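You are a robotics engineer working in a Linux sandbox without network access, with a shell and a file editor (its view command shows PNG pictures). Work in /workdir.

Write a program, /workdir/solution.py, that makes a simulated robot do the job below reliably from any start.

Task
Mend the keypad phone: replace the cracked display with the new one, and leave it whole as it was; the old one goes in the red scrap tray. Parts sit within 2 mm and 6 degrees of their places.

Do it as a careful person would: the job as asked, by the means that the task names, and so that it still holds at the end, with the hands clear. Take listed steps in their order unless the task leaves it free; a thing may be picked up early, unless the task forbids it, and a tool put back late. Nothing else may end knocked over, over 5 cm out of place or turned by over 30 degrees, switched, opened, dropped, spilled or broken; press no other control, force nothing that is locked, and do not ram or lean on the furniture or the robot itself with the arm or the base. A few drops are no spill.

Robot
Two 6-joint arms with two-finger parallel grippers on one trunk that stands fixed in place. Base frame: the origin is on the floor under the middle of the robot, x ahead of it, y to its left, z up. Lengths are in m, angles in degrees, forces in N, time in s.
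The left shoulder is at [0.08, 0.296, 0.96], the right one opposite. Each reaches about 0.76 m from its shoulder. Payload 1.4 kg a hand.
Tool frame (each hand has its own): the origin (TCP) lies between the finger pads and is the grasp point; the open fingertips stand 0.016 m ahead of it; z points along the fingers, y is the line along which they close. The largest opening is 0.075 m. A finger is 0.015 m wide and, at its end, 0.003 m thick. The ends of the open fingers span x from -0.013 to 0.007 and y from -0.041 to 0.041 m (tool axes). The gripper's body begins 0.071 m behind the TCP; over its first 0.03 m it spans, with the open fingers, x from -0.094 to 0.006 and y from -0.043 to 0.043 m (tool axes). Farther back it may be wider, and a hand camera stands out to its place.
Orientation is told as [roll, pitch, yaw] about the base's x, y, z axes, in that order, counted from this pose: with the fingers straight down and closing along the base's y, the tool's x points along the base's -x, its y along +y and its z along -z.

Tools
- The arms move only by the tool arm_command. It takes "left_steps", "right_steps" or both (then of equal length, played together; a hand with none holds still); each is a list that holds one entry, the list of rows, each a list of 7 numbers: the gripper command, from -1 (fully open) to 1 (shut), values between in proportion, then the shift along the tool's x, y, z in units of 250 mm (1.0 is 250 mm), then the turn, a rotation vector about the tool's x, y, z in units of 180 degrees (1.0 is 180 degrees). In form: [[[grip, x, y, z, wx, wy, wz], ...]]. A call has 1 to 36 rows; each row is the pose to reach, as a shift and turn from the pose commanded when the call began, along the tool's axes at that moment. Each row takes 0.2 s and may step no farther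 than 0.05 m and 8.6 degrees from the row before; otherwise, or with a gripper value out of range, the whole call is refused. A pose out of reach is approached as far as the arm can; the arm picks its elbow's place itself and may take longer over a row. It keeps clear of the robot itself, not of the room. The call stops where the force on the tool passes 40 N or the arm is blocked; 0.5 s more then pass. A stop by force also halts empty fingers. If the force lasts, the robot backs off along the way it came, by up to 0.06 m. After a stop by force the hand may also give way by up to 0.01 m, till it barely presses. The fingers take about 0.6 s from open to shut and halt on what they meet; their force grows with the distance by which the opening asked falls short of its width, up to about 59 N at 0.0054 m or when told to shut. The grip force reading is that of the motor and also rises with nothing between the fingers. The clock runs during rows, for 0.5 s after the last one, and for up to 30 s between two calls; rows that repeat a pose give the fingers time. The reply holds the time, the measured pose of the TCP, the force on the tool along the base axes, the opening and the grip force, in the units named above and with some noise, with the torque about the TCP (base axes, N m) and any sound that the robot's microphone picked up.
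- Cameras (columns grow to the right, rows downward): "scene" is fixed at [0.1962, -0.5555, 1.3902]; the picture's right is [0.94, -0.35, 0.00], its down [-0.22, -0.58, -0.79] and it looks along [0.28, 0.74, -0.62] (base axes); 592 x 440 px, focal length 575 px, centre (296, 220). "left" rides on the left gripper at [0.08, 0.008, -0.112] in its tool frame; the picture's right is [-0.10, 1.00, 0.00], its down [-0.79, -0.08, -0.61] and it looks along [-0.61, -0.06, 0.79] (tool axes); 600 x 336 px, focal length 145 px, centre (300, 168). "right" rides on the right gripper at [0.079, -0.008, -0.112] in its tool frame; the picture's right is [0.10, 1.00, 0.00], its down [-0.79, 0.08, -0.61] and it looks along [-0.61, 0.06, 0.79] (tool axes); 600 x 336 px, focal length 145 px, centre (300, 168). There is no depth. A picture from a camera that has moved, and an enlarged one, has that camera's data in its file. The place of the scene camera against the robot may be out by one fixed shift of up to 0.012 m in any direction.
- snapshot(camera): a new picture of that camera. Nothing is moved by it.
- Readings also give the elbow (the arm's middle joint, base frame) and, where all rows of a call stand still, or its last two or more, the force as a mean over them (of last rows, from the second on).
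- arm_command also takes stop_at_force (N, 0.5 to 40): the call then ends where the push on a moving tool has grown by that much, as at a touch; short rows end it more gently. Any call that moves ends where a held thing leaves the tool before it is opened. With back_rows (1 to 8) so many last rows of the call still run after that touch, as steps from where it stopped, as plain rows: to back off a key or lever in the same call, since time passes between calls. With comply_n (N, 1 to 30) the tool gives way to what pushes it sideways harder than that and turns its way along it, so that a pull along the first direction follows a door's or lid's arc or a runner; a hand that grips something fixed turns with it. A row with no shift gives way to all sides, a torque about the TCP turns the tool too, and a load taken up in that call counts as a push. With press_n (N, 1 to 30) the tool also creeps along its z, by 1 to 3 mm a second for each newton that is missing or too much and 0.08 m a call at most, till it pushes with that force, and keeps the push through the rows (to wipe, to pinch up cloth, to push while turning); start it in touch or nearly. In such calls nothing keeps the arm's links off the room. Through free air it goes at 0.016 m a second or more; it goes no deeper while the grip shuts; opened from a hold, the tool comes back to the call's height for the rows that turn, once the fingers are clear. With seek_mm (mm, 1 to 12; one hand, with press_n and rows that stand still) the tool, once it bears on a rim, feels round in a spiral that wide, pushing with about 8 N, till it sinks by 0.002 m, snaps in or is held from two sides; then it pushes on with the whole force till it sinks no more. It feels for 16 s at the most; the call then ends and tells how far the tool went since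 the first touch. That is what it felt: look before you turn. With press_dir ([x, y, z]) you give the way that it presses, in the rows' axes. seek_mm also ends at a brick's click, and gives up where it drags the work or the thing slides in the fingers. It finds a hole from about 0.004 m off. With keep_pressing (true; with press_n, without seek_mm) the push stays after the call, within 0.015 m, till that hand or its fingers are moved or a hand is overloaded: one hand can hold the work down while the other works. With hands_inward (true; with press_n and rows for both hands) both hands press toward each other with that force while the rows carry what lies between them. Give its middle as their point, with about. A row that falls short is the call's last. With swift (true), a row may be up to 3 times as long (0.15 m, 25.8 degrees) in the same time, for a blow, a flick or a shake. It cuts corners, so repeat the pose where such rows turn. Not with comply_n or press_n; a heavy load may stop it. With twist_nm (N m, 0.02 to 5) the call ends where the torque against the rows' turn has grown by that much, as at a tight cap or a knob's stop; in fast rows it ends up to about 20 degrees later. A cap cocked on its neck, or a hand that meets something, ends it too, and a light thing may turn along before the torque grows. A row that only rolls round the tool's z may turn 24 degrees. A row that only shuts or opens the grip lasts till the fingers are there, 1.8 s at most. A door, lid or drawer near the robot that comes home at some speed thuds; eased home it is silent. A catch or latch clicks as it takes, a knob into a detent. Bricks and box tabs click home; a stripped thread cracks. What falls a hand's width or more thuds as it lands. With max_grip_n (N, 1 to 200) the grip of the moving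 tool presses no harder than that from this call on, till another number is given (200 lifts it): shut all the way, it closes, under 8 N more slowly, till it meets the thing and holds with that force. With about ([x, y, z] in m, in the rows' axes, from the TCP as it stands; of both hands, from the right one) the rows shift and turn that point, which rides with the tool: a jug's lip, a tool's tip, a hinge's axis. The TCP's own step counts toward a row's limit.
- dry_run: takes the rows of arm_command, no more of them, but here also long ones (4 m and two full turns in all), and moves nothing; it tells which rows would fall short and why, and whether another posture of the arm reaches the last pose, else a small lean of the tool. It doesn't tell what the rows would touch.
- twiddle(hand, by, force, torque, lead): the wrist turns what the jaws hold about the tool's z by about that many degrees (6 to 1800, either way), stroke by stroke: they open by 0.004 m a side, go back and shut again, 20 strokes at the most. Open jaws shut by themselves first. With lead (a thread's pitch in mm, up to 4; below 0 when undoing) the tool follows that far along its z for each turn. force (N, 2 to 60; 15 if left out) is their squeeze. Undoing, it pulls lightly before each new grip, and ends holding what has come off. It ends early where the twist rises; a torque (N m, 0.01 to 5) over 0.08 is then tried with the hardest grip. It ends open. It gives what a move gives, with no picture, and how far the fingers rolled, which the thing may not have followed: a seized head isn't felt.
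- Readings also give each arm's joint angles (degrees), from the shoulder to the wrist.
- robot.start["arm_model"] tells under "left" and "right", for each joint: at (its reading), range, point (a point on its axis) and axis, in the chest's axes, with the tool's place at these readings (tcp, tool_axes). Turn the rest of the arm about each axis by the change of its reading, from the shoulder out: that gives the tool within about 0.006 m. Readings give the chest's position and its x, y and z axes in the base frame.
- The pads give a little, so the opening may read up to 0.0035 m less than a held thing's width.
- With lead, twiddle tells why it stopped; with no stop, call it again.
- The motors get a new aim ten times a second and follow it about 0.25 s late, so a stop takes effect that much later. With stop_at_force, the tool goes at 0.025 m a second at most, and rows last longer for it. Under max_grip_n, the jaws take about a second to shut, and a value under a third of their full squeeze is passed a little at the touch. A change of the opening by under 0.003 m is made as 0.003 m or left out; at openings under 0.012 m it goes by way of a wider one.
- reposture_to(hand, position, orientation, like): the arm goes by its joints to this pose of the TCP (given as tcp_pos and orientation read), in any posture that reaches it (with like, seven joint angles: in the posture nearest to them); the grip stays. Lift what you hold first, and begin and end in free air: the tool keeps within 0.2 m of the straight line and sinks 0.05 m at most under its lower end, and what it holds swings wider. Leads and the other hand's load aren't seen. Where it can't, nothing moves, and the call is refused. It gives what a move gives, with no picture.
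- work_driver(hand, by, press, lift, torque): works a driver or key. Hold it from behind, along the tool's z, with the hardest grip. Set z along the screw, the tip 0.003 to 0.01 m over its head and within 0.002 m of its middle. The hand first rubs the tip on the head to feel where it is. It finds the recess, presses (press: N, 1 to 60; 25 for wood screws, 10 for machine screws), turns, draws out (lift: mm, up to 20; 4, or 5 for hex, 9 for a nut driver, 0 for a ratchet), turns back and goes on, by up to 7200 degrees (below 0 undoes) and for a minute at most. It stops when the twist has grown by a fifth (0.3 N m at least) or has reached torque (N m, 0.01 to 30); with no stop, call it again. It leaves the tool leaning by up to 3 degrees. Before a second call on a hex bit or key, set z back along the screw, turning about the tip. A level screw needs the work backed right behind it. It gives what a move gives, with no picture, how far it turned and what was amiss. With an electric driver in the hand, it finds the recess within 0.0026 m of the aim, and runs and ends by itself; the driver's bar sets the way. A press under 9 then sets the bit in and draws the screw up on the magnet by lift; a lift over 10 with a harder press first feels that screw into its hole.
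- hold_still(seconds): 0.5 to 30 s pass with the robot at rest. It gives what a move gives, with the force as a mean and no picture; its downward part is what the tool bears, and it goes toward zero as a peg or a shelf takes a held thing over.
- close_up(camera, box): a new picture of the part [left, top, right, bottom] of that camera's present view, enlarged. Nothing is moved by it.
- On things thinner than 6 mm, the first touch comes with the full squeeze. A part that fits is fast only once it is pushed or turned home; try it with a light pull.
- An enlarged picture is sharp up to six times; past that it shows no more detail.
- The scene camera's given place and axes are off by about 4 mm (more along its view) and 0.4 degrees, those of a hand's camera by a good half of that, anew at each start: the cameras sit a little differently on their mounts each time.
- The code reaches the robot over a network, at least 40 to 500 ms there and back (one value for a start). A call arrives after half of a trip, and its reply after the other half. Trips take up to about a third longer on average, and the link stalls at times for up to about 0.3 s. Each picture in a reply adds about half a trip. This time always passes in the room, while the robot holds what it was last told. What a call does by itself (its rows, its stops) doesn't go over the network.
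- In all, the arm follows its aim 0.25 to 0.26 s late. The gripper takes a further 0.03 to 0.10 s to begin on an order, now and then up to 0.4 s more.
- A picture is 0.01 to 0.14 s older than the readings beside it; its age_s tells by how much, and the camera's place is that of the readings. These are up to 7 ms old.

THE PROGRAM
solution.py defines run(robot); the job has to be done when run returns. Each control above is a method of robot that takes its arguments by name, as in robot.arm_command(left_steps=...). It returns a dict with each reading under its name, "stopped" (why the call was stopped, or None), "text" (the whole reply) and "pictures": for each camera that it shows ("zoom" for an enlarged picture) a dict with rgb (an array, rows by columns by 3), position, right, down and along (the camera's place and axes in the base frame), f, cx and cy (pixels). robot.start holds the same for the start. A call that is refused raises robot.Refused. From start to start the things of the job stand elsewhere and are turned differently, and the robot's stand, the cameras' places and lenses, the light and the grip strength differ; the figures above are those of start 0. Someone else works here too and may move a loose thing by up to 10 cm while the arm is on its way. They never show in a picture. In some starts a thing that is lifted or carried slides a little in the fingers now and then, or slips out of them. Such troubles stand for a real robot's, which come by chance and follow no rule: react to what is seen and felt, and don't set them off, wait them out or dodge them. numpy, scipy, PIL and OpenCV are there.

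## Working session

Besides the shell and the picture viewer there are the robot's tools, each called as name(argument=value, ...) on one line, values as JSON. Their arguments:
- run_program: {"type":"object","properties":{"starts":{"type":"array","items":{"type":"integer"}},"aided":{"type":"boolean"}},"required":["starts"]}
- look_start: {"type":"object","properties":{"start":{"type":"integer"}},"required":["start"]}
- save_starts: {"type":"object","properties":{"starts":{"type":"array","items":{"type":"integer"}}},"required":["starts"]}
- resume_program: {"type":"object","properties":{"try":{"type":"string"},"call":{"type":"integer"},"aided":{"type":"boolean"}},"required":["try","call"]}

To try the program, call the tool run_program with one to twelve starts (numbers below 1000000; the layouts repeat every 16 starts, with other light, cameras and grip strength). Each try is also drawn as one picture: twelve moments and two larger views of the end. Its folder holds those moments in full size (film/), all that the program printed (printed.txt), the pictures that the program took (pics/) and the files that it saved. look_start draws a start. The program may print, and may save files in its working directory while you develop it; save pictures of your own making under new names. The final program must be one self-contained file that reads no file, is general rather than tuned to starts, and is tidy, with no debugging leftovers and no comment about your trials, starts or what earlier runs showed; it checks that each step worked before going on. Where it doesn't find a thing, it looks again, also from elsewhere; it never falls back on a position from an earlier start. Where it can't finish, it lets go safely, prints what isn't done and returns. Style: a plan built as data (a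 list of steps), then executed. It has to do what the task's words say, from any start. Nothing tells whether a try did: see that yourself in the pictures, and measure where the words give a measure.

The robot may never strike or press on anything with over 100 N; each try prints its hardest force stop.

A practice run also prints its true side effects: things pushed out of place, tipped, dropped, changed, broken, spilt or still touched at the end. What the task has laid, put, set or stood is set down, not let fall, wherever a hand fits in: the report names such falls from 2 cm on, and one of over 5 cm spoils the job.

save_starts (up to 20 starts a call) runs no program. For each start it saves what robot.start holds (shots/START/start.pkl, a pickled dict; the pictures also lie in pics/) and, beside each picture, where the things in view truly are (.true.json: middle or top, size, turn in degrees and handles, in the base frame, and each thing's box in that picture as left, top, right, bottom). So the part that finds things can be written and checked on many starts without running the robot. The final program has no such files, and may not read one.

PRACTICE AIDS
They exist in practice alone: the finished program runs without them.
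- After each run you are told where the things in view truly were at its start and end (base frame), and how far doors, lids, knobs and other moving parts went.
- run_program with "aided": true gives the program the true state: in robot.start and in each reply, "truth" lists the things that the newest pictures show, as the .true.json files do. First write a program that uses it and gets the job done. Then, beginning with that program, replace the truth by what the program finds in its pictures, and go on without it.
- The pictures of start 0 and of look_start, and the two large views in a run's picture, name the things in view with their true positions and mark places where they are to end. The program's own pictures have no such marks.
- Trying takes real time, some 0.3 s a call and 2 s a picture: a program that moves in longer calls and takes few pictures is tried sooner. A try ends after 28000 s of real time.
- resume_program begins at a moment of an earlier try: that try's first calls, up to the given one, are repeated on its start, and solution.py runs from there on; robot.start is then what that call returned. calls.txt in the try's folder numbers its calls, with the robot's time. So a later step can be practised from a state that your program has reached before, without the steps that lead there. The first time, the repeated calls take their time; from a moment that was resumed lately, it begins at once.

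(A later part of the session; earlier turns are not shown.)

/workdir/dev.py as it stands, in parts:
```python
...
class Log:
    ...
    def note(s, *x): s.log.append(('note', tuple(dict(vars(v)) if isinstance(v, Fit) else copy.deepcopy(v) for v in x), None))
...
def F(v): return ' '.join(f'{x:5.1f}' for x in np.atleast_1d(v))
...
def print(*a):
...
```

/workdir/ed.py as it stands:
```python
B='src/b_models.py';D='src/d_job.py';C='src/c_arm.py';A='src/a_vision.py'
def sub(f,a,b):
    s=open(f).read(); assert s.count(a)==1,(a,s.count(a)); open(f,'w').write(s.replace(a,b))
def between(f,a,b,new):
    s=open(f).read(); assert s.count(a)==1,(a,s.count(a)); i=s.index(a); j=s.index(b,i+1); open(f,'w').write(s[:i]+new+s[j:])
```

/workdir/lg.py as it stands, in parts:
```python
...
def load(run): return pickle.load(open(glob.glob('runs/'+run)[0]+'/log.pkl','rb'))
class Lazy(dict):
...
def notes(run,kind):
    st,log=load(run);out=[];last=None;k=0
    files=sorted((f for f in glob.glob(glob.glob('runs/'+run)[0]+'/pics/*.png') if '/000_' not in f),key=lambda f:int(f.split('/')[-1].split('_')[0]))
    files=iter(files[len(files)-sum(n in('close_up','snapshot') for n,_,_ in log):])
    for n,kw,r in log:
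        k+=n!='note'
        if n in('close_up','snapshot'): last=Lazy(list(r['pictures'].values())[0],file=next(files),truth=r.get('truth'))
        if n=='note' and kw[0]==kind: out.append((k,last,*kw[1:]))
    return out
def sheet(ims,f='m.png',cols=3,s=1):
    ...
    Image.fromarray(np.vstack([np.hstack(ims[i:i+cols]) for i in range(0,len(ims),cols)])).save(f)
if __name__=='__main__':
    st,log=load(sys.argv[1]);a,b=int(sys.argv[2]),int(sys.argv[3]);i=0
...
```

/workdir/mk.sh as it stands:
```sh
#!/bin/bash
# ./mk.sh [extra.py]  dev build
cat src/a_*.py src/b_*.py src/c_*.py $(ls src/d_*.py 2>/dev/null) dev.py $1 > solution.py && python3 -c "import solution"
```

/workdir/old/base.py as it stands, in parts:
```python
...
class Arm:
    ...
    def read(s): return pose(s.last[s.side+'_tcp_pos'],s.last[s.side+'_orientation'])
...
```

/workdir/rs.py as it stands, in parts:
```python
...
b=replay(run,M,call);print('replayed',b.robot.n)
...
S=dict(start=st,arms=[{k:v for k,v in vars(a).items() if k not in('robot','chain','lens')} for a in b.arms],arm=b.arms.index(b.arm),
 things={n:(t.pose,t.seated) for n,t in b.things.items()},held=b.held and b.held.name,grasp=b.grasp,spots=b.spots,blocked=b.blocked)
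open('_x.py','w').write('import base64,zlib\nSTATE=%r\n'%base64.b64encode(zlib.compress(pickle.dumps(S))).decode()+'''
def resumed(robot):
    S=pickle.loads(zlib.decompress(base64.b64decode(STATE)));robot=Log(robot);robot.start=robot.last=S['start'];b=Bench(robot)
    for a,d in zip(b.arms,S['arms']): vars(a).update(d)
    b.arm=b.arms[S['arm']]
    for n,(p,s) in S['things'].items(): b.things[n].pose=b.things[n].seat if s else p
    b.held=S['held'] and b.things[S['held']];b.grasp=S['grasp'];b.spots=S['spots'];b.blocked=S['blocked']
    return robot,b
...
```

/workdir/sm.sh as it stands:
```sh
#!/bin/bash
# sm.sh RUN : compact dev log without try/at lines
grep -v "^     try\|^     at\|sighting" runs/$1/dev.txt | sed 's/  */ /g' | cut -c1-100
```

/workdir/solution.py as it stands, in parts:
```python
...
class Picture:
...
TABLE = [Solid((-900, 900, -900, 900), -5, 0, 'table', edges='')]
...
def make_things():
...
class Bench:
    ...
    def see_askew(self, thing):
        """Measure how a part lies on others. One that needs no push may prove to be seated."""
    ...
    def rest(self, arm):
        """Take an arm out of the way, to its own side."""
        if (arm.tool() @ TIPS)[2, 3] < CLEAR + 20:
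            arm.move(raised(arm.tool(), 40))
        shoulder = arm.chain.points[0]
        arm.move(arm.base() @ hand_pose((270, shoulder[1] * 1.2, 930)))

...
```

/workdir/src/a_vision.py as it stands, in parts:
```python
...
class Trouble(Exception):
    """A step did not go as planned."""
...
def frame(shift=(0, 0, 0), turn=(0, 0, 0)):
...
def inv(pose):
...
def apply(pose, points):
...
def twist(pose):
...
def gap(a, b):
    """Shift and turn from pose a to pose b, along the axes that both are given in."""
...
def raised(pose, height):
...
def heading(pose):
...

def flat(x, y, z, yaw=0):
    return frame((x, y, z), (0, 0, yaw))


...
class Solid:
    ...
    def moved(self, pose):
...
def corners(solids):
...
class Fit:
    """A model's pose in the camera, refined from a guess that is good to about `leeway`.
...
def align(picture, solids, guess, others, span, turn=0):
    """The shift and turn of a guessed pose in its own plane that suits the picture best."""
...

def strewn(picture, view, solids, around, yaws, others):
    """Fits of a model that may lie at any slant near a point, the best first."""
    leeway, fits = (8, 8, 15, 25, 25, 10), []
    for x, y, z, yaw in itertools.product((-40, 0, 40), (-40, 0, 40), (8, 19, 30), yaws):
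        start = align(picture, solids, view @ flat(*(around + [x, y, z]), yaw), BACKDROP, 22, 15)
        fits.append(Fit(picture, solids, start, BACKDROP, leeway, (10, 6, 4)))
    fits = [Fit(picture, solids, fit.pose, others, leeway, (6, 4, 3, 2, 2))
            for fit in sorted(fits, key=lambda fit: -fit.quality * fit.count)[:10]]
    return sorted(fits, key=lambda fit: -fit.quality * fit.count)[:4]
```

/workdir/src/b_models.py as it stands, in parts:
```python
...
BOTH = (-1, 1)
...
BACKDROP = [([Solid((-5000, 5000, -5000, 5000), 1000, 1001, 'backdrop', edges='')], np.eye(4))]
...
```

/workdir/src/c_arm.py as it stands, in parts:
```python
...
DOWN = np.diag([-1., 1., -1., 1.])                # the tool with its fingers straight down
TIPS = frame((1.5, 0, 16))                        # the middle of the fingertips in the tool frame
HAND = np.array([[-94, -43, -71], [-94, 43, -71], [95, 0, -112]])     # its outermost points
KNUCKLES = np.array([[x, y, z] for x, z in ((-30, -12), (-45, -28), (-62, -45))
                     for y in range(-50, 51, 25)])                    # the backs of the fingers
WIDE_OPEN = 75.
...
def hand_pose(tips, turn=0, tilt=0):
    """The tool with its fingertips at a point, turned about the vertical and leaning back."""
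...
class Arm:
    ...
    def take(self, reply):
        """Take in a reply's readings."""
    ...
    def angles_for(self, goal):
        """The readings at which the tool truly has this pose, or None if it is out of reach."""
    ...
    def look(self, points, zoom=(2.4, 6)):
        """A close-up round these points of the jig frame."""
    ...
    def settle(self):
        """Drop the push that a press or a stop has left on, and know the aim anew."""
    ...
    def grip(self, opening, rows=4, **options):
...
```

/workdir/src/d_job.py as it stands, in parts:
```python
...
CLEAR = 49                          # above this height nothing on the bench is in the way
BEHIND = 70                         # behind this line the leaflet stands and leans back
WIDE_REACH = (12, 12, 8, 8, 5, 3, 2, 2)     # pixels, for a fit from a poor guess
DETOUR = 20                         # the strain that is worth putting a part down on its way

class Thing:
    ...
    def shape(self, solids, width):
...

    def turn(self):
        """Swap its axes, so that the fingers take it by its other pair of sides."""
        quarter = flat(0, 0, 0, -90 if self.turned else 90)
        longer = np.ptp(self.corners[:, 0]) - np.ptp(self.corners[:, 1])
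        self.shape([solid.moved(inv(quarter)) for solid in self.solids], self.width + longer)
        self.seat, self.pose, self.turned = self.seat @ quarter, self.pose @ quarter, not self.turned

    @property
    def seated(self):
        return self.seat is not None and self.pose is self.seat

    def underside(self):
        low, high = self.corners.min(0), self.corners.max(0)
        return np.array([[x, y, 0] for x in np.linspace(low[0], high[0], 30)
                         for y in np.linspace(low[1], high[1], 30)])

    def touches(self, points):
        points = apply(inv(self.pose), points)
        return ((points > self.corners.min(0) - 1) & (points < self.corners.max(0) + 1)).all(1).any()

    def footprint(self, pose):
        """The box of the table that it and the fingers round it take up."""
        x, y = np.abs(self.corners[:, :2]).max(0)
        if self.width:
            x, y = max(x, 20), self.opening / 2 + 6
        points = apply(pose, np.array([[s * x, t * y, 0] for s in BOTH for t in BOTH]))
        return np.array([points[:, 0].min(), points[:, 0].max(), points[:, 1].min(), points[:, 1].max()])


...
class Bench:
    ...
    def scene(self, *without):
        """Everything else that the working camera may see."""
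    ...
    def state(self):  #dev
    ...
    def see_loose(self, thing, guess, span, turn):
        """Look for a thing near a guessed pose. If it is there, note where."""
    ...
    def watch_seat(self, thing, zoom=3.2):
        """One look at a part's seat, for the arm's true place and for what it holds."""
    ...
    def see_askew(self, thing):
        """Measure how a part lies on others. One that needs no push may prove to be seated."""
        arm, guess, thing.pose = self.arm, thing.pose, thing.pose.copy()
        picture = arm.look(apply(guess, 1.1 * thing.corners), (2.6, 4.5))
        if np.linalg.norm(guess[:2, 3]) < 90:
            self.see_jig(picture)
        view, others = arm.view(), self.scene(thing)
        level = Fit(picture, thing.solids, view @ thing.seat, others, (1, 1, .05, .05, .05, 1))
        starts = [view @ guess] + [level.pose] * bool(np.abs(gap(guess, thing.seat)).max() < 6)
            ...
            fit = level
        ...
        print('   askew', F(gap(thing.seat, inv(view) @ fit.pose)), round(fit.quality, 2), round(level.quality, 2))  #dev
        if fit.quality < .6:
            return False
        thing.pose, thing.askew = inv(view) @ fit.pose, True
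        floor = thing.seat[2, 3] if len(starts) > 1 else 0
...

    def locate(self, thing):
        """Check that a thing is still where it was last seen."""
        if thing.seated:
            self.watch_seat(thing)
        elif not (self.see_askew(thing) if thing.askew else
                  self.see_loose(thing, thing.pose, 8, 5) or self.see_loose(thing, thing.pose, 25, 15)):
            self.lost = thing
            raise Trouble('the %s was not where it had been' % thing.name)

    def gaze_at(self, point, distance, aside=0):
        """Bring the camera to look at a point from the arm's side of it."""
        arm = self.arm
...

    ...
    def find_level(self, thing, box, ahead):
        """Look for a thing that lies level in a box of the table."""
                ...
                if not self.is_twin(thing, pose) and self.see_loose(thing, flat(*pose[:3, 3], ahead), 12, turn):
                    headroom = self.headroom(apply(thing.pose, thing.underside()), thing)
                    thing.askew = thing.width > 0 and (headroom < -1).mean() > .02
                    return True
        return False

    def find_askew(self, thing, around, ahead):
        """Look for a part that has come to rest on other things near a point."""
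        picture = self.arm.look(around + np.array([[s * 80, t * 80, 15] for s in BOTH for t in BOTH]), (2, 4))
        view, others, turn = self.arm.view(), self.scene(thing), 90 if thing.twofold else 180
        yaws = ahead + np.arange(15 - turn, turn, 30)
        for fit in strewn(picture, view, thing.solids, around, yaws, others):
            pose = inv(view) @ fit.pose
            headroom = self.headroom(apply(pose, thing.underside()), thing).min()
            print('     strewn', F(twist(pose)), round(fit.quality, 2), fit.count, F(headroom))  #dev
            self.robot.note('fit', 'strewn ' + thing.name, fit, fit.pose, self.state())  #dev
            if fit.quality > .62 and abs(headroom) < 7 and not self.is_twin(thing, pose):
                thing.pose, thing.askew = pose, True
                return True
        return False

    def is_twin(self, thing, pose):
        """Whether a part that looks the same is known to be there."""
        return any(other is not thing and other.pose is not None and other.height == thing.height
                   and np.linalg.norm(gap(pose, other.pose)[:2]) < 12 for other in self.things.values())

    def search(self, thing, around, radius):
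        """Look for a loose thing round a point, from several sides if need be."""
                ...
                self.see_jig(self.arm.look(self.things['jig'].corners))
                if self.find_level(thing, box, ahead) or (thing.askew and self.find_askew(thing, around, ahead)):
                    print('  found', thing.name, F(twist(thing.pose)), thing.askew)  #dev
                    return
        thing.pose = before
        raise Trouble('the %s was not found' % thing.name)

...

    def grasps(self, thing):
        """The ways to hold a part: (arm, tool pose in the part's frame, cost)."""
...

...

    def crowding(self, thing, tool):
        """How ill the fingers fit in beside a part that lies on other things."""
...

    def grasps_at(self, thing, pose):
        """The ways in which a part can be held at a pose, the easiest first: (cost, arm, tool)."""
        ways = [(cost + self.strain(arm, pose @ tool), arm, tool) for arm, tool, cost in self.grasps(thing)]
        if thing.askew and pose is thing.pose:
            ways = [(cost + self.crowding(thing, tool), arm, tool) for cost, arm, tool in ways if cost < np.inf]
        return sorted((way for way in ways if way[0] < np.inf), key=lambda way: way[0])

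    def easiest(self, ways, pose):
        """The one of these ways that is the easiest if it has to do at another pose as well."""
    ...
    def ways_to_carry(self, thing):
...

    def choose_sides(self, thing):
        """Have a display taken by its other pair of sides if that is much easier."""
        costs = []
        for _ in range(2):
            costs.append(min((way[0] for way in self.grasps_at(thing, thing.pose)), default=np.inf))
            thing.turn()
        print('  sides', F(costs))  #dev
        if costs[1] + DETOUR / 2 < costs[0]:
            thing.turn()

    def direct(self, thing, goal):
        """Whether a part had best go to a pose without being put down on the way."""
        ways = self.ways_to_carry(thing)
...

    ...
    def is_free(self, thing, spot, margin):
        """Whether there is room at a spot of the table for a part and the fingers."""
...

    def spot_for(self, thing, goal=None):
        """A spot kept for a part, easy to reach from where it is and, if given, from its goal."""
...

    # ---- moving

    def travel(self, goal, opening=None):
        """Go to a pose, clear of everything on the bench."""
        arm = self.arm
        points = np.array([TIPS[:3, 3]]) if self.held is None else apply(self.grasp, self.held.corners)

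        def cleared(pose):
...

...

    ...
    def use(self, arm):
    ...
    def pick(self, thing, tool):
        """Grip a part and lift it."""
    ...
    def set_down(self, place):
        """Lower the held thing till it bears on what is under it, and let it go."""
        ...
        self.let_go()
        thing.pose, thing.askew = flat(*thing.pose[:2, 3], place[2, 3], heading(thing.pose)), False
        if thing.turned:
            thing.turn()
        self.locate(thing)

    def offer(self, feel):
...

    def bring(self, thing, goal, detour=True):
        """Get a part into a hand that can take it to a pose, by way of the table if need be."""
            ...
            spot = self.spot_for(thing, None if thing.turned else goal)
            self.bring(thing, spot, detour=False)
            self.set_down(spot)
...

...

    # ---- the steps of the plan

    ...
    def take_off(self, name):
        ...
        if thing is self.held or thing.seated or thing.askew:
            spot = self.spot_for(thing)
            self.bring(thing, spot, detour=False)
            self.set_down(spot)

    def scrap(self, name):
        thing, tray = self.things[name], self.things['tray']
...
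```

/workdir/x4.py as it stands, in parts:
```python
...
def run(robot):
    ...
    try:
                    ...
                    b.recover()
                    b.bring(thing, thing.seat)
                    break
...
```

View /workdir/m.png

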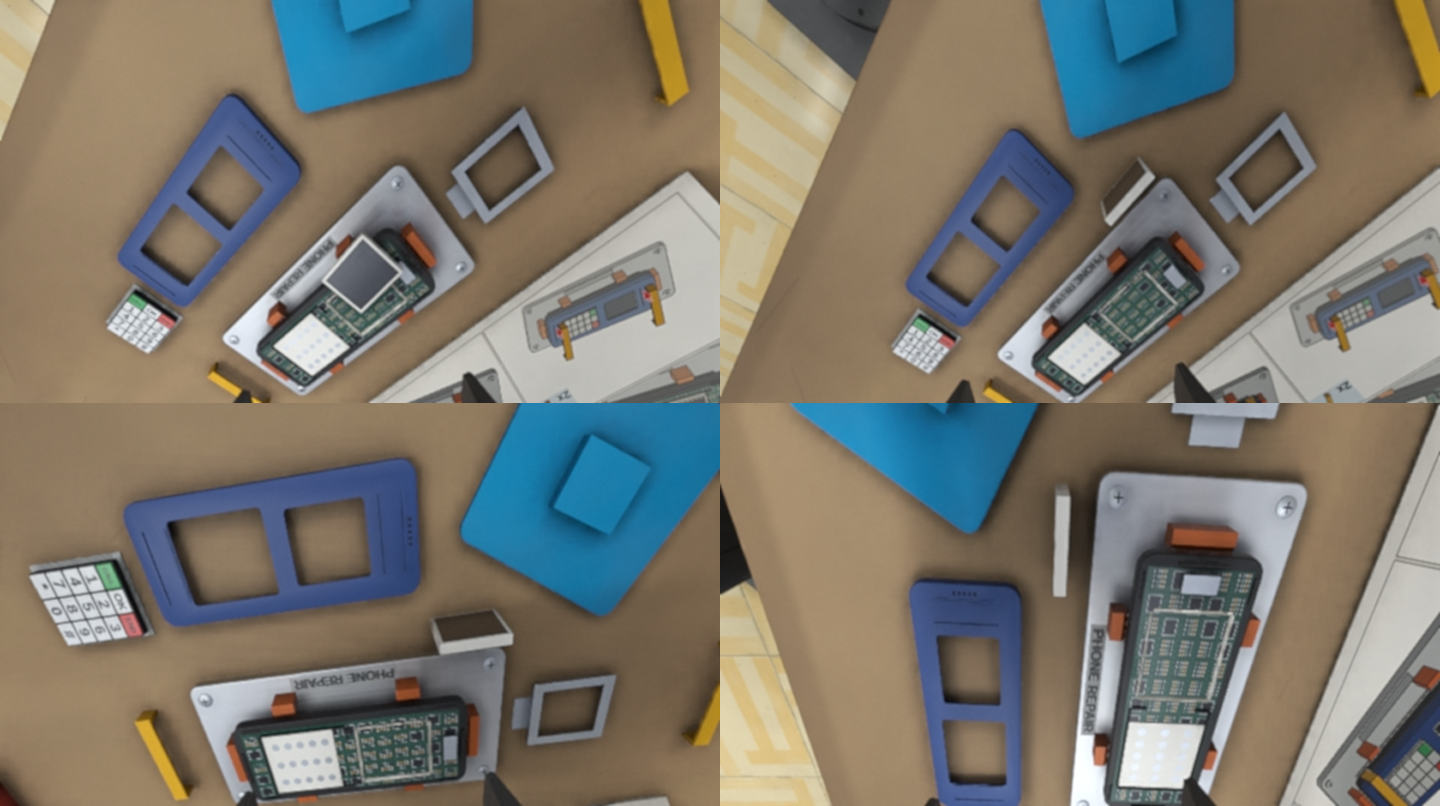

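```bash
cd /workdir && python3 - <<'E'
from ed import *
s=open(A).read(); s=s[:s.index("def strewn(")]+'''def strewn(picture, view, solids, around, slants, others):
    """The best fits of a model near a point, from starts at these slants and heights."""
    leeway, fits = (10, 10, 10, 20, 20, 20), []
    middle = frame(-(corners(solids).min(0) + corners(solids).max(0)) / 2)
    for (pitch, roll, height), yaw in itertools.product(slants, range(0, 360, 30)):
        slant = frame(turn=(roll, pitch, 0)) @ middle
        start = align(picture, [solid.moved(slant) for solid in solids],
                      view @ flat(*around[:2], height, yaw), BACKDROP, 24, 15)
        fits.append(Fit(picture, solids, start @ slant, BACKDROP, leeway, (12, 8, 4)))
    fits = [Fit(picture, solids, fit.pose, others, leeway, (8, 5, 3, 2, 2))
            for fit in sorted(fits, key=lambda fit: -fit.quality * fit.count)[:8]]
    return sorted(fits, key=lambda fit: -fit.quality * fit.count)


'''
open(A,'w').write(s)
sub(A,"def flat(x, y, z, yaw=0):",'''def quarters(pose):
    """By how many quarter turns about its y a thing has toppled."""
    return round(np.arctan2(-pose[2, 0], pose[2, 2]) / (np.pi / 2))


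def flat(x, y, z, yaw=0):''')
sub(C,"HAND = np.array([[-94, -43, -71], [-94, 43, -71], [95, 0, -112]])     # its outermost points",
"HAND = np.array([[-94, y, -71] for y in (-43, -14, 14, 43)] + [[95, 0, -112]])    # its outermost points")
sub(D,"DETOUR = 20 ","""SLANTS = [[(0, 0, 10), (0, 0, 21), (0, 0, 32)],     # pitch, roll and height of a dropped part
          [(90, 0, 19), (0, 90, 19), (45, 0, 19), (0, 45, 19), (180, 0, 6), (180, 0, 28)]]
DETOUR = 20 """)
between(D,"    def touches(self, points):","    def footprint(",'''    def touches(self, points, margin):
        points = apply(inv(self.pose), points)
        return ((points > self.corners.min(0) - margin) & (points < self.corners.max(0) + margin)).all(1).any()

    def tipped(self, pitch):
        """Its pose when it is tipped up about one of its lower edges."""
        edge = frame((np.sign(pitch) * self.corners[:, 0].max(), 0, 0))
        return edge @ frame(turn=(0, pitch, 0)) @ inv(edge)

''')
between(D,"    def underside(self):","    def touches(",'''    def surface(self):
        """Points all over the box round it."""
        low, high = self.corners.min(0), self.corners.max(0)
        return np.array(list(itertools.product(*map(np.linspace, low, high, (25, 25, 2)))))

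''')
sub(D,"""                    headroom = self.headroom(apply(thing.pose, thing.underside()), thing)
                    thing.askew = thing.width > 0 and (headroom < -1).mean() > .02
""","""                    headroom = self.headroom(apply(thing.pose, thing.surface()), thing)
                    thing.askew = thing.width > 0 and (headroom < -1).mean() > .01
""")
between(D,"    def find_askew(","    def is_twin(",'''    def find_askew(self, thing, around, ahead):
        """Look for a part that has come to rest near a point, on other things or toppled."""
        view, others = self.arm.view(), self.scene(thing)
        square = np.array([[s, t, 0] for s in BOTH for t in BOTH])
        places = sorted(itertools.product((0, -44, 44), repeat=2), key=np.linalg.norm)
        places = [around + [x, y, 15] for x, y in places]
        pictures = [self.arm.look(place + 42 * square) for place in places]
        for slants, (place, picture) in itertools.product(SLANTS, zip(places, pictures)):
            for fit in strewn(picture, view, thing.solids, place, slants, others):
                pose = inv(view) @ fit.pose
                headroom = self.headroom(apply(pose, thing.surface()), thing).min()
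                if fit.quality > .5: print('     strewn', F(twist(pose)), round(fit.quality, 2), fit.count, F(headroom))  #dev
                if fit.quality > .5: self.robot.note('fit', 'strewn ' + thing.name, fit, fit.pose, dict(self.state(), picture=pictures.index(picture) - 9))  #dev
                if fit.quality > .68 and fit.count > 35 and abs(headroom) < 6 and not self.is_twin(thing, pose):
                    if thing.twofold and np.cos(np.radians(heading(pose) - ahead)) < 0:
                        pose = pose @ flat(0, 0, 0, 180)
                    thing.pose, thing.askew = pose, True
                    return True
        return False

''')
between(D,"    def grasps(self, thing):","    def crowding(",'''    def grasps(self, thing, toppled):
        """The ways to hold a part that has toppled by some quarter turns: (arm, tool in its frame, cost)."""
        lying = frame(turn=(0, -90 * toppled, 0))
        extent = apply(inv(lying), thing.corners)
        low, high = extent.min(0), extent.max(0)
        lying = lying @ frame(((low[0] + high[0]) / 2 if toppled else 0, 0, low[2]))
        hold = max(thing.hold, high[2] - low[2] - 12)
        depth = high[2] - low[2] - hold
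        for tilt in sorted(range(-50, 51, 5) if toppled else range(-25, 36, 5), key=abs):
            lean = np.radians(tilt)
            tips = np.array([np.tan(lean) * depth / 2, 0, hold + 5.5 * min(.57, abs(np.sin(lean)))])
            for arm in self.arms:
                for turn in (0, 180):
                    tool = lying @ flat(0, 0, 0, turn) @ hand_pose(tips, 0, tilt)
                    cost = abs(tilt) * (.5 if depth > 8 else 1) + 3 * (arm is not self.arm)
                    cost += 15 * sum(np.abs(gap(tool, other)[3:]).max() < 8 for other in thing.shunned)
                    yield arm, tool, cost

    def strain(self, arm, tool):
        """How ill an arm takes a pose and the way up from it; infinite if it cannot."""
        hand, knuckles = apply(tool, HAND), apply(tool, KNUCKLES)
        low = hand[:, 2].min()
        if (hand @ [0, 1, -.5]).max() > BEHIND or low < 12:
            return np.inf
        for other in self.things.values():
            if other.pose is not None and other is not self.held:
                if other.touches(knuckles, 1) or (low < CLEAR and other.touches(hand, 15)):
                    return np.inf
        elbows = []
        for height in (CLEAR + 15 - min(low, (tool @ TIPS)[2, 3]), -10):
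            angles = arm.angles_for(raised(tool, height))
            if angles is None or abs(angles[5]) > 112 or angles[2] < 32:
                return np.inf
            elbows.append(angles[2])
        return np.interp(min(elbows), (32, 42, 62), (20, 8, 0)) + 30 * (low < CLEAR)

''')
sub(D,"""        ways = [(cost + self.strain(arm, pose @ tool), arm, tool) for arm, tool, cost in self.grasps(thing)]
""","""        ways = [(cost + self.strain(arm, pose @ tool), arm, tool)
                for arm, tool, cost in self.grasps(thing, quarters(pose))]
""")
between(D,"    def choose_sides(self, thing):","    def direct(",'''    def choose_sides(self, thing):
        """Have a display taken by its other pair of sides if that is much easier."""
        costs = {}
        for _ in range(2):
            ways = self.grasps_at(thing, thing.pose) if abs(thing.pose[2, 1]) < .7 else []
            costs[thing.turned] = ways[0][0] if ways else np.inf
            thing.turn()
        print('  sides', costs)  #dev
        if thing.turned != (costs[True] + DETOUR / 2 < costs[False]):
            thing.turn()

''')
between(D,"    def spot_for(self, thing, goal=None):","    # ---- moving",'''    def spot_for(self, thing, goal=None, pitches=(0,)):
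        """A spot kept for a part, easy to reach from where it is and, if given, from its goal."""
        ways = self.ways_to_carry(thing)
        spot = self.spots.get(thing.name)
        if spot is not None and self.is_free(thing, spot, 0) and self.easiest(ways, spot)[1]:
            return spot
        near = (thing.pose if goal is None else (thing.pose + goal) / 2)[:2, 3]
        step, yaws = (10, [0]) if goal is None else (20, [0, 45, -45, 90])
        if thing.askew:
            step, yaws = 30, [0, 45, -45, 90, -90, 135, -135, 180]
        points = itertools.product(range(-280, 281, step), range(-160, 1, step), yaws)
        points, best = sorted(points, key=lambda point: np.linalg.norm(point[:2] - near)), (np.inf, None)
        for tipped in map(thing.tipped, pitches):
            legs = [[way for way in ways if (tipped @ way[2])[2, 2] < -.6]]
            legs += [] if goal is None else [self.grasps_at(thing, goal)]
            floor = sum(leg[0][0] if leg else np.inf for leg in legs)
            for x, y, yaw in points:
                spot, cost = flat(x, y, 0, yaw), np.linalg.norm((x, y) - near) / 25
                if cost + floor < best[0] and self.is_free(thing, spot, 6):
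                    cost += sum(self.easiest(leg[:12], spot @ tipped)[0] for leg in legs)
                    if cost < best[0]:
                        best = (cost, spot @ tipped)
        if best[1] is None:
            raise Trouble('there is no room to put the %s down' % thing.name)
        self.spots[thing.name] = best[1]
        print('  spot', thing.name, self.easiest(ways, best[1])[1].side, F(twist(best[1])), F(best[0]))  #dev
        return best[1]

''')
sub(D,"""        points = np.array([TIPS[:3, 3]]) if self.held is None else apply(self.grasp, self.held.corners)
""","""        points = np.vstack([HAND, TIPS[:3, 3] if self.held is None else apply(self.grasp, self.held.corners)])
""")
sub(D,"""        thing.pose, thing.askew = flat(*thing.pose[:2, 3], place[2, 3], heading(thing.pose)), False
        if thing.turned:
            thing.turn()
        self.locate(thing)
""","""        thing.askew = place[2, 2] < .99
        if thing.askew:
            self.lost = thing
            self.search(thing, thing.pose[:3, 3], 60)
        else:
            thing.pose = flat(*thing.pose[:2, 3], place[2, 3], heading(thing.pose))
            self.locate(thing)
""")
sub(D,"""                    print('  found', thing.name, F(twist(thing.pose)), thing.askew)  #dev
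""","""                    print('  found', thing.name, F(twist(thing.pose)), thing.askew)  #dev
                    self.lost = None
""")
between(D,"    def bring(self, thing, goal, detour=True):","    # ---- the steps of the plan",'''    def take(self, thing, goal):
        """Get a part into a hand that can carry it to a pose."""
        cost, arm, tool = self.easiest(self.ways_to_carry(thing), goal)
        if arm is None:
            raise Trouble('the %s is out of reach' % thing.name)
        if thing is not self.held:
            print('  carry', thing.name, arm.side, F(twist(tool @ DOWN)[3:]), F(cost))  #dev
            self.use(arm)
            self.pick(thing, tool)

    def park(self, thing, goal=None, pitches=(0,)):
        spot = self.spot_for(thing, goal, pitches)
        self.take(thing, spot)
        self.set_down(spot)

    def fetch(self, thing, goal):
        """Get a part ready to go to a pose, by way of the table if need be."""
        if not self.direct(thing, goal):
            self.park(thing, goal)
        self.take(thing, goal)

    def rescue(self, thing):
        """Lay a part on the table that has toppled, or that the fingers can take only crosswise."""
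        for _ in range(4):
            if thing is not self.held:
                if thing.askew and 'display' in thing.name:
                    self.choose_sides(thing)
                elif thing.turned:
                    thing.turn()
                if 'cracked' in thing.name and abs(quarters(thing.pose)) == 2:
                    thing.turn_over()
                if not (thing.turned or quarters(thing.pose)):
                    return
                self.spots.pop(thing.name, None)
            pitch = (0, 45 if 'display' in thing.name else 15, 88)[abs(quarters(thing.pose))]
            self.park(thing, pitches={-pitch, pitch})
        raise Trouble('the %s could not be laid down' % thing.name)

    def recover(self):
        """Get the hand up and away from whatever went wrong, and find what has gone astray."""
        arm = self.arm
        arm.settle()
        if self.held is None and arm.opening == 0:
            arm.grip(min(WIDE_OPEN, arm.width + 15))
        self.travel(raised(arm.tool(), 15))
        if self.lost is not None:
            self.search(self.lost, self.lost.pose[:3, 3], 130)
        for thing in self.things.values():
            if thing.askew or thing.turned:
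                self.rescue(thing)

''')
sub(D,"""                if not (thing.turned or quarters(thing.pose)):
                    return
                self.spots.pop(thing.name, None)
""","""            if not (thing.turned or quarters(thing.pose)):
                return
            if thing is not self.held:
                self.spots.pop(thing.name, None)
""")
sub(D,"""    @property
    def seated(self):""",'''    def turn_over(self):
        """Take its face for its underside from now on."""
        over = frame((0, 0, self.height), (0, 180, 0))
        self.shape([solid.moved(over) for solid in self.solids], self.width)
        self.pose = self.pose @ over

    @property
    def seated(self):''')
sub(D,"""            spot = self.spot_for(thing)
            self.bring(thing, spot, detour=False)
            self.set_down(spot)

    def scrap""","""            self.park(thing)

    def scrap""")
s=open(D).read().replace('self.bring(','self.fetch(');open(D,'w').write(s)
sub('x4.py','b.bring(','b.fetch(')
sub('rs.py',"things={n:(t.pose,t.seated) for n,t in b.things.items()}","things={n:(t.pose,t.seated) for n,t in b.things.items()},extra={n:{k:v for k,v in vars(t).items() if k in('askew','hold')} for n,t in b.things.items()}")
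sub('rs.py',"    b.held=S['held']","    for n,d in S['extra'].items(): vars(b.things[n]).update(d)\n    b.held=S['held']")
E
(echo "PX,PY=.45,-.015;DROPS=[(-36,-16,5),(-20,-50,0),(-75,-30,20),(-30,-33,0),(-72,0,0),(-20,-50,0)]"; cat x4.py) > x5.py; python3 rs.py 039_start111 226 x5.py
```

```text
replayed 226
```

resume_program(try="039_start111", call=226, aided=true)

```text
start 111: the program ran to its end; ended at 638 s after 169 calls; force stops 0; side effects: none; picture: runs/042_start111/film.png
truly, at the start (base frame, m): new display middle [0.344, 0.105, 0.755], turned -117.0 degrees; keypad middle [0.45, -0.04, 0.775], turned -90.0 degrees; keypad phone body middle [0.45, -0.015, 0.766], turned -90.0 degrees; steel retainer middle [0.45, 0.004, 0.772], turned -90.0 degrees; blue front cover middle [0.45, -0.015, 0.774], turned -90.0 degrees; yellow guard middle [0.45, 0.038, 0.773], turned -90.0 degrees; yellow guard middle [0.45, -0.068, 0.773], turned -90.0 degrees; cracked display middle [0.45, 0.009, 0.771], turned -90.0 degrees; red scrap tray inside top [0.47, -0.315, 0.744], turned -90.0 degrees; display rest board middle [0.344, 0.105, 0.746], turned -121.0 degrees; red scrap tray middle [0.47, -0.315, 0.751], turned -90.0 degrees; phone repair leaflet middle [0.635, -0.012, 0.873], turned -87.0 degrees
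truly, at the end (base frame, m): new display middle [0.386, 0.056, 0.747], turned -137.0 degrees; keypad middle [0.36, -0.134, 0.745], turned -90.0 degrees; keypad phone body middle [0.45, -0.015, 0.766], turned -90.0 degrees; steel retainer middle [0.452, 0.109, 0.743], turned -90.0 degrees; blue front cover middle [0.348, -0.035, 0.744], turned -89.0 degrees; yellow guard middle [0.451, 0.194, 0.747], turned -90.0 degrees; yellow guard middle [0.449, -0.134, 0.747], turned -90.0 degrees; cracked display middle [0.471, -0.316, 0.746], turned -90.0 degrees; red scrap tray inside top [0.47, -0.315, 0.744], turned -90.0 degrees; display rest board middle [0.344, 0.105, 0.746], turned -121.0 degrees; red scrap tray middle [0.47, -0.315, 0.751], turned -90.0 degrees; phone repair leaflet middle [0.635, -0.012, 0.873], turned -87.0 degrees; aluminium plunger middle [0.346, -0.641, 0.781], turned -90.0 degrees; aluminium plunger middle [0.402, -0.641, 0.781], turned -90.0 degrees; green cartridge middle [0.458, -0.641, 0.789], turned -90.0 degrees; aluminium plunger middle [0.346, -0.693, 0.781], turned -90.0 degrees
TROUBLE 166 the new display was not found
TROUBLE 167 a pose is out of reach
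TROUBLE 168 a pose is out of reach
TROUBLE 169 a pose is out of reach
```

```bash
cd /workdir && ./sm.sh 042_start111 | grep -v "not seen new" | head -120
```

```text
DROP -36 -16 5 0
TRUTH -36.0 -18.0 34.0 6.0 5.0
 strewn -36.2 -17.9 31.1 3.5 2.3 6.2 0.92 125 -0.4
 found new display -36.2 -17.9 31.1 3.5 2.3 6.2 True
 sides {False: np.float64(1.0441182905871385), True: np.float64(1.051202824599363)}
 carry new display left 0.0 0.0 0.0 7.7
 askew -12.3 -17.6 1.5 4.6 2.0 6.3 0.93 0.35
 askew -12.2 -17.7 1.6 4.6 2.1 6.3 0.91 0.16
 askew -12.3 -17.7 1.8 4.6 2.2 6.3 0.85 0.12
 grip 32.3 -1.4 -0.6 -1.7 -0.2 0.3 -0.4
 pull -0.9 16 
 held -0.3 0.1 0.3 0.0 -0.6 -0.3 0.77
DROP -20 -50 0 42
TRUTH -23.0 -65.0 10.0 -35.0 0.0
 found new display -21.3 -63.5 0.0 0.0 0.0 -35.1 True
 sides {False: np.float64(68.99999995009239), True: np.float64(71.99999995009239)}
 carry new display left 0.0 0.0 0.0 75.9
 askew 1.5 -66.1 -22.5 -0.1 -0.4 -35.2 0.96 0.15
 askew 2.5 -65.7 -20.4 0.2 -0.4 -35.1 0.96 0.06
 askew 1.5 -66.3 -21.2 0.3 0.1 -35.1 0.95 0.13
 askew 1.1 -66.4 -20.9 0.4 0.1 -34.8 0.95 0.14
 grip 32.1 0.2 0.4 0.1 -0.1 0.0 -0.3
 pull -2.4 21 
 held 0.3 0.1 -0.5 -0.0 -0.2 -0.1 0.92
DROP -75 -30 20 75
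TRUTH -71.0 -64.0 7.0 -47.0 170.0
TROUBLE 166 the new display was not found
TROUBLE 167 a pose is out of reach
TROUBLE 168 a pose is out of reach
TROUBLE 169 a pose is out of reach
```

```bash
cd /workdir && cat > pc.py <<'E'
from lg import *
def pics(run):
    st,log=load(run)
    files=sorted((f for f in glob.glob(glob.glob('runs/'+run)[0]+'/pics/*.png') if '/000_' not in f),key=lambda f:int(f.split('/')[-1].split('_')[0]))
    files=iter(files[len(files)-sum(n in('close_up','snapshot') for n,_,_ in log):]);k=0;out={}
    for n,kw,r in log:
        k+=n!='note'
        if n in('close_up','snapshot'): out[k]=Lazy(list(r['pictures'].values())[0],file=next(files),kw=kw)
    return out
if __name__=='__main__':
    P=pics(sys.argv[1]);ks=[k for k in map(int,sys.argv[2:]) if k in P]
    ims=[cv2.resize(P[k]['rgb'],(600,336)) for k in ks]
    for k,i in zip(ks,ims): cv2.putText(i,str(k),(4,20),0,.7,(255,255,0),2)
    sheet(ims,'m.png',3 if len(ims)>4 else 2,.8 if len(ims)>6 else 1)
E
python3 -c "
from pc import *
P=pics('042_start111');print([(k,P[k]['kw'].get('box')) for k in P if 75<k<125])"
```

```text
[(79, None), (84, [214, 92, 361, 174]), (85, [69, 0, 530, 258]), (86, [190, 0, 406, 121]), (87, [194, 0, 378, 103]), (88, [221, 0, 382, 90]), (89, [209, 61, 318, 121]), (90, [198, 50, 313, 114]), (91, [233, 108, 333, 164]), (92, [195, 0, 404, 117]), (93, [184, 0, 376, 108]), (94, [213, 0, 370, 88]), (95, [235, 64, 372, 141]), (96, [206, 35, 368, 126]), (97, [258, 88, 377, 154]), (98, [245, 40, 403, 129]), (99, [226, 84, 347, 152]), (100, [213, 5, 402, 111]), (101, [270, 68, 404, 143]), (102, [199, 60, 340, 139]), (103, [248, 104, 354, 164]), (105, [195, 88, 317, 156]), (106, [129, 0, 483, 198]), (107, [210, 89, 311, 145]), (108, [184, 0, 344, 90]), (109, [230, 96, 330, 152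]), (110, [296, 139, 396, 195]), (111, [301, 142, 401, 198]), (112, [209, 142, 309, 198]), (113, [211, 89, 311, 145]), (114, [188, 0, 342, 86]), (115, [229, 96, 329, 152]), (116, [245, 71, 364, 138]), (117, [231, 27, 380, 111]), (118, [254, 103, 354, 159]), (119, [275, 71, 395, 138]), (120, [213, 70, 332, 137]), (121, [266, 28, 416, 111]), (122, [281, 103, 381, 159]), (123, [194, 27, 343, 111]), (124, [226, 103, 326, 159])]
```

```bash
cd /workdir && python3 pc.py 042_start111 85 95 96 97 99 102 116 118 124
```

```text
(no output)
```

View /workdir/m.png

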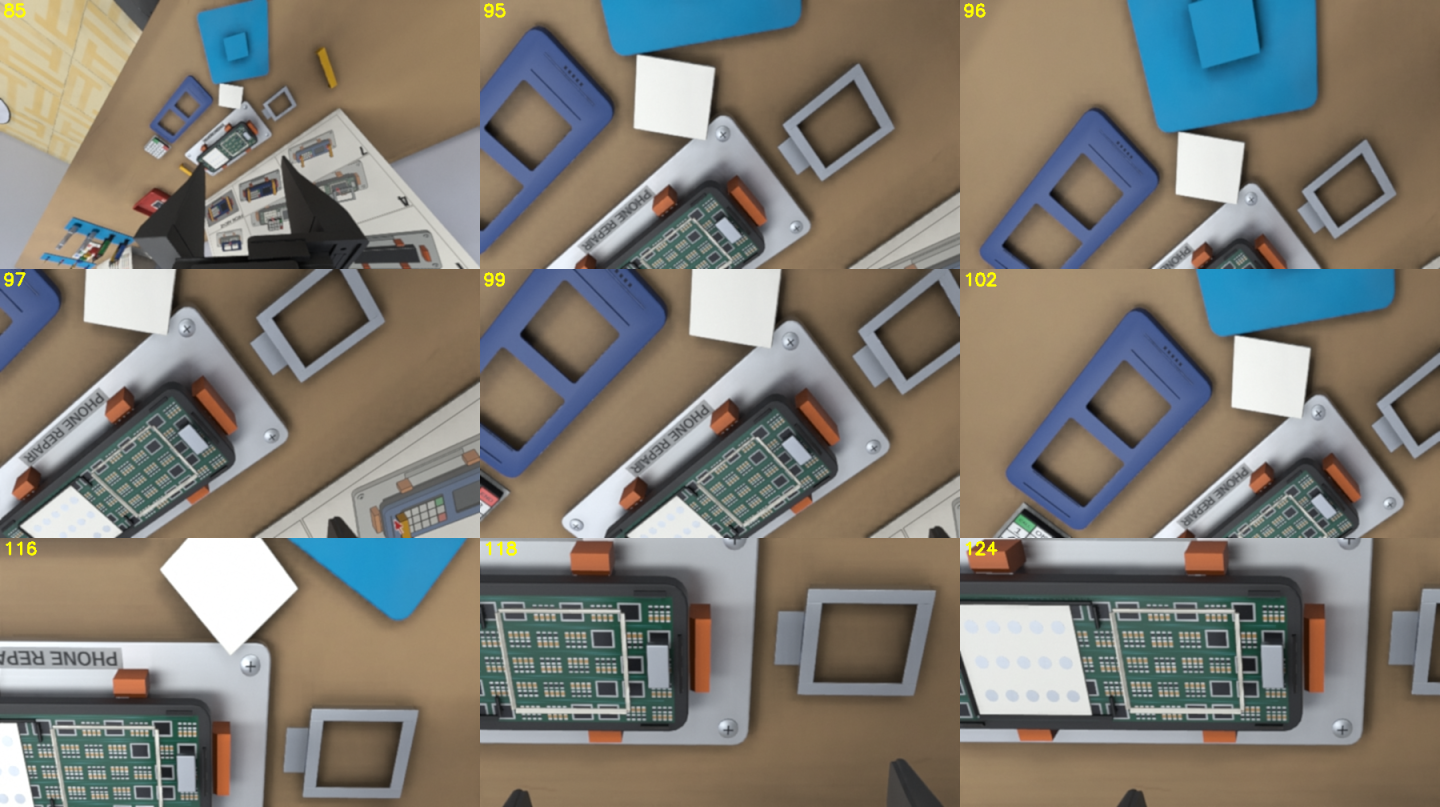

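```bash
cd /workdir && python3 - <<'E'
from ed import *
sub(A,"    leeway, fits = (10, 10, 10, 20, 20, 20), []\n","    leeway, fits, bare = (10, 10, 10, 20, 20, 20), [], others[:1]\n")
sub(A,"yaw), BACKDROP, 24, 15)","yaw), bare, 24, 15)")
sub(A,"start @ slant, BACKDROP, leeway","start @ slant, bare, leeway")
sub(D,"""        self.travel(raised(arm.tool(), 15))
""","""        if (arm.tool() @ TIPS)[2, 3] < CLEAR + 20:
            self.travel(raised(arm.tool(), 15))
""")
sub(D,"""                    thing.askew = thing.width > 0 and (headroom < -1).mean() > .01
                    return True
""","""                    if not thing.width or (headroom < -1).mean() < .01:
                        thing.askew = False
                    return not thing.askew or self.see_askew(thing)
""")
E
./mk.sh; cat > t22.py <<'E'
from solution import *
from builtins import print
from pc import *
import time
def test(run,ks,around,name='new display'):
    PS=pics(run);N=[n for n in notes(run,'fit') if n[2]=='jig'];T=make_things()
    for k in ks:
        n=[n for n in N if n[0]<=k][-1];st=n[5];view=n[3]['pose'];P=Picture(PS[k])
        others=[(TABLE,view)]+[(T[m].solids,view@p) for m,p in st['poses'].items() if p is not None and m!=name]
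        for sl in SLANTS:
            t=time.time();fs=strewn(P,view,T[name].solids,np.array(around),sl,others);print(k,round(time.time()-t,1))
            for f in fs[:3]: p=inv(view)@f.pose;print('  ',F(p[:3,3]),F(p[:3,2]*10),round(f.quality,2),f.count)
if __name__=='__main__':
    test('042_start111',[95,102,116],(-75,-75,0))
    test('041_start111',[k for k in pics('041_start111') if 120<k<165 and pics('041_start111')[k]['kw'].get('box')][-1:],(-64,-50,0))
E
python3 t22.py
```

```text
95 3.0
   -71.0 -64.1   1.5   0.2  -1.0  10.0 0.45 54
   -71.0 -64.1   1.5   0.2  -1.0  10.0 0.45 54
   -78.0 -67.9  26.7   2.2   2.1   9.5 0.4 59
95 3.9
   -70.9 -64.6   6.4  -0.2   0.9 -10.0 1.0 55
   -70.9 -64.6   6.4  -0.2   0.9 -10.0 1.0 55
   -70.9 -64.6   6.2  -0.1   1.0  -9.9 1.0 50
102 3.0
   -78.4 -68.3  27.9   2.2   2.2   9.5 0.41 60
   -78.4 -68.3  27.9   2.2   2.2   9.5 0.41 60
   -71.2 -64.3   1.7   0.3  -0.8  10.0 0.44 51
102 3.9
   -71.0 -64.7   6.0  -0.1   1.0  -9.9 0.98 46
   -71.0 -64.7   6.0  -0.1   1.0  -9.9 0.98 46
   -71.3 -64.8   7.7  -0.4   0.5 -10.0 0.98 46
116 2.8
   -71.4 -63.8   5.1   0.1  -1.7   9.9 0.51 75
   -71.4 -63.8   5.1   0.1  -1.7   9.9 0.51 75
   -71.4 -63.8   5.1   0.1  -1.7   9.9 0.51 75
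116 3.8
   -71.4 -64.7  10.0   0.1   1.5  -9.9 1.0 76
   -71.4 -64.7  10.0   0.1   1.5  -9.9 1.0 76
   -71.3 -64.7  10.0   0.0   1.7  -9.9 1.0 75
164 1.7
   -54.1 -36.1   6.2  -3.1   5.0   8.1 0.7 21
   -54.1 -36.1   6.2  -3.1   5.0   8.1 0.7 21
   -69.2 -44.8  28.2   1.3   4.1   9.0 0.62 23
164 2.5
   -67.0 -45.8  16.2   0.3   7.1   7.1 0.75 24
   -67.6 -45.6  15.4   0.8   7.2   6.9 0.72 23
   -66.9 -46.9  16.7   0.5   7.8   6.2 0.77 20
```

```bash
cd /workdir && (echo "PX,PY=.45,-.015;DROPS=[(-36,-16,5),(-20,-50,0),(-75,-30,20),(-30,-33,0),(-72,0,0),(-20,-50,0)]"; cat x4.py) > x5.py; python3 rs.py 039_start111 226 x5.py
```

```text
replayed 226
```

resume_program(try="039_start111", call=226, aided=true)

```text
start 111: the program ran to its end; ended at 622 s after 203 calls; force stops 0; side effects: none; picture: runs/043_start111/film.png
truly, at the start (base frame, m): new display middle [0.344, 0.105, 0.755], turned -117.0 degrees; keypad middle [0.45, -0.04, 0.775], turned -90.0 degrees; keypad phone body middle [0.45, -0.015, 0.766], turned -90.0 degrees; steel retainer middle [0.45, 0.004, 0.772], turned -90.0 degrees; blue front cover middle [0.45, -0.015, 0.774], turned -90.0 degrees; yellow guard middle [0.45, 0.038, 0.773], turned -90.0 degrees; yellow guard middle [0.45, -0.068, 0.773], turned -90.0 degrees; cracked display middle [0.45, 0.009, 0.771], turned -90.0 degrees; red scrap tray inside top [0.47, -0.315, 0.744], turned -90.0 degrees; display rest board middle [0.344, 0.105, 0.746], turned -121.0 degrees; red scrap tray middle [0.47, -0.315, 0.751], turned -90.0 degrees; phone repair leaflet middle [0.635, -0.012, 0.873], turned -87.0 degrees
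truly, at the end (base frame, m): new display middle [0.385, 0.048, 0.747], turned -52.0 degrees; keypad middle [0.36, -0.134, 0.745], turned -90.0 degrees; keypad phone body middle [0.45, -0.015, 0.766], turned -90.0 degrees; steel retainer middle [0.452, 0.109, 0.743], turned -90.0 degrees; blue front cover middle [0.349, -0.035, 0.744], turned -89.0 degrees; yellow guard middle [0.451, 0.194, 0.747], turned -90.0 degrees; yellow guard middle [0.449, -0.134, 0.747], turned -90.0 degrees; cracked display middle [0.471, -0.316, 0.746], turned -90.0 degrees; red scrap tray inside top [0.47, -0.315, 0.744], turned -90.0 degrees; display rest board middle [0.343, 0.106, 0.746], turned -121.0 degrees; phone repair leaflet middle [0.635, -0.012, 0.873], turned -87.0 degrees; red scrap tray middle [0.47, -0.315, 0.751], turned -90.0 degrees; aluminium plunger middle [0.346, -0.641, 0.781], turned -90.0 degrees; aluminium plunger middle [0.402, -0.641, 0.781], turned -90.0 degrees; green cartridge middle [0.458, -0.641, 0.789], turned -90.0 degrees; aluminium plunger middle [0.346, -0.693, 0.781], turned -90.0 degrees
TROUBLE 152 the new display was not where it had been
TROUBLE 169 the new display was not where it had been
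TROUBLE 186 the new display was not where it had been
TROUBLE 203 the new display was not where it had been
```

```bash
cd /workdir && ./sm.sh 043_start111 | grep -v "not seen new" | sed 's/np.float64//g' | tail -n +12 | head -120
```

```text
 held -0.0 0.1 0.2 -0.0 -0.2 -0.1 0.78
DROP -20 -50 0 46
TRUTH -25.0 -63.0 10.0 -31.0 0.0
 askew 0.2 -61.0 -28.0 1.0 -1.2 -31.3 0.78 0.15
 found new display -23.8 -61.0 1.0 1.0 -1.2 -31.3 True
 sides {False: (65.75958746804645), True: (58.18552855065536)}
 carry new display left 0.0 0.0 0.0 72.6
 askew 0.9 -63.6 -22.5 0.3 -0.5 -31.3 0.95 0.2
 askew 0.3 -64.2 -21.6 0.4 -0.1 -31.1 0.93 0.26
 askew 0.4 -64.7 -21.3 0.4 0.0 -31.1 0.93 0.05
 grip 32.3 -1.9 -0.3 -0.8 -0.2 0.3 -0.0
 pull -1.4 21 
 held -0.1 0.1 -0.3 0.1 -0.1 -0.3 0.93
DROP -75 -30 20 76
TRUTH -93.0 -51.0 7.0 -29.0 17.0
 askew -68.4 -51.0 -28.2 0.7 -0.3 -28.9 0.73 0.0
 found new display -92.4 -51.0 0.8 0.7 -0.3 -28.9 True
 sides {False: (46.41643334204673), True: (0.0)}
 spot new display left -220.0 -70.0 0.0 0.0 0.0 90.0 5.2
 carry new display left 0.0 0.0 0.0 0.0
 askew -66.0 -52.1 -25.1 14.4 -4.2 -28.9 0.92 0.0
 askew -66.1 -51.6 -24.3 16.1 -4.3 -28.6 0.99 0.0
 askew -65.9 -52.2 -24.7 16.3 -4.0 -28.4 0.94 0.0
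 grip 37.2 -1.0 -1.4 -0.9 -0.6 -0.1 -0.2
 pull -1.9 21 
 held 0.1 0.1 -0.1 0.0 -0.4 0.0 0.8
 held -0.0 0.0 -0.0 0.0 0.1 0.0 1.0
 down 0 0.0 -0.4 -3.1 -0.3 0.1 0.1 0.0 0.1 6.8
 carry new display left 0.0 0.0 0.0 6.8
 grip 32.3 -0.6 -0.5 -0.7 -0.3 0.1 -0.3
 pull -1.8 16 
 held -0.0 0.1 -0.1 0.2 0.1 -0.1 0.99
DROP -30 -33 0 132
TRUTH -63.0 -65.0 7.0 38.0 10.0
 found new display -63.1 -64.8 0.0 0.0 0.0 38.3 False
 carry new display left 0.0 -5.0 0.0 8.2
TROUBLE 152 the new display was not where it had been
 found new display -62.9 -64.6 0.0 0.0 0.0 37.6 False
 carry new display left 0.0 -5.0 0.0 8.2
TROUBLE 169 the new display was not where it had been
 found new display -62.9 -64.5 0.0 0.0 0.0 37.6 False
 carry new display left 0.0 -5.0 0.0 8.3
TROUBLE 186 the new display was not where it had been
 found new display -62.8 -64.5 0.0 0.0 0.0 37.7 False
 carry new display left 0.0 -5.0 0.0 8.4
TROUBLE 203 the new display was not where it had been
```

```bash
cd /workdir && python3 - <<'E'
from ed import *
sub(D,"""                    headroom = self.headroom(apply(thing.pose, thing.surface()), thing)
                    if not thing.width or (headroom < -1).mean() < .01:
                        thing.askew = False
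                    return not thing.askew or self.see_askew(thing)
""","""                    thing.askew = False
                    return True
""")
sub(D,"if self.find_level(thing, box, ahead) or (thing.askew and self.find_askew(thing, around, ahead)):","if (thing.askew and self.find_askew(thing, around, ahead)) or self.find_level(thing, box, ahead):")
between(D,"    def locate(self, thing):","    def gaze_at(",'''    def locate(self, thing):
        """Check that a thing is still where it was last seen."""
        if thing.seated:
            self.watch_seat(thing)
        elif thing.askew or not (self.see_loose(thing, thing.pose, 8, 5) or
                                 self.see_loose(thing, thing.pose, 25, 15)):
            if thing.seat is None or not self.see_askew(thing):
                self.lost = thing
                raise Trouble('the %s was not where it had been' % thing.name)

''')
sub(D,"""        if fit.quality < .6:
            return False
        thing.pose, thing.askew = inv""","""        if fit.quality < .6 or fit.count < 30:
            return False
        thing.pose, thing.askew = inv""")
E
(echo "PX,PY=.45,-.015;DROPS=[(-36,-16,5),(-75,-30,20),(-30,-33,0),(-72,0,0),(-20,-50,0),(-60,-36,0),(-80,-20,40)]"; cat x4.py) > x5.py; python3 rs.py 039_start111 226 x5.py
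```

```text
replayed 226
```

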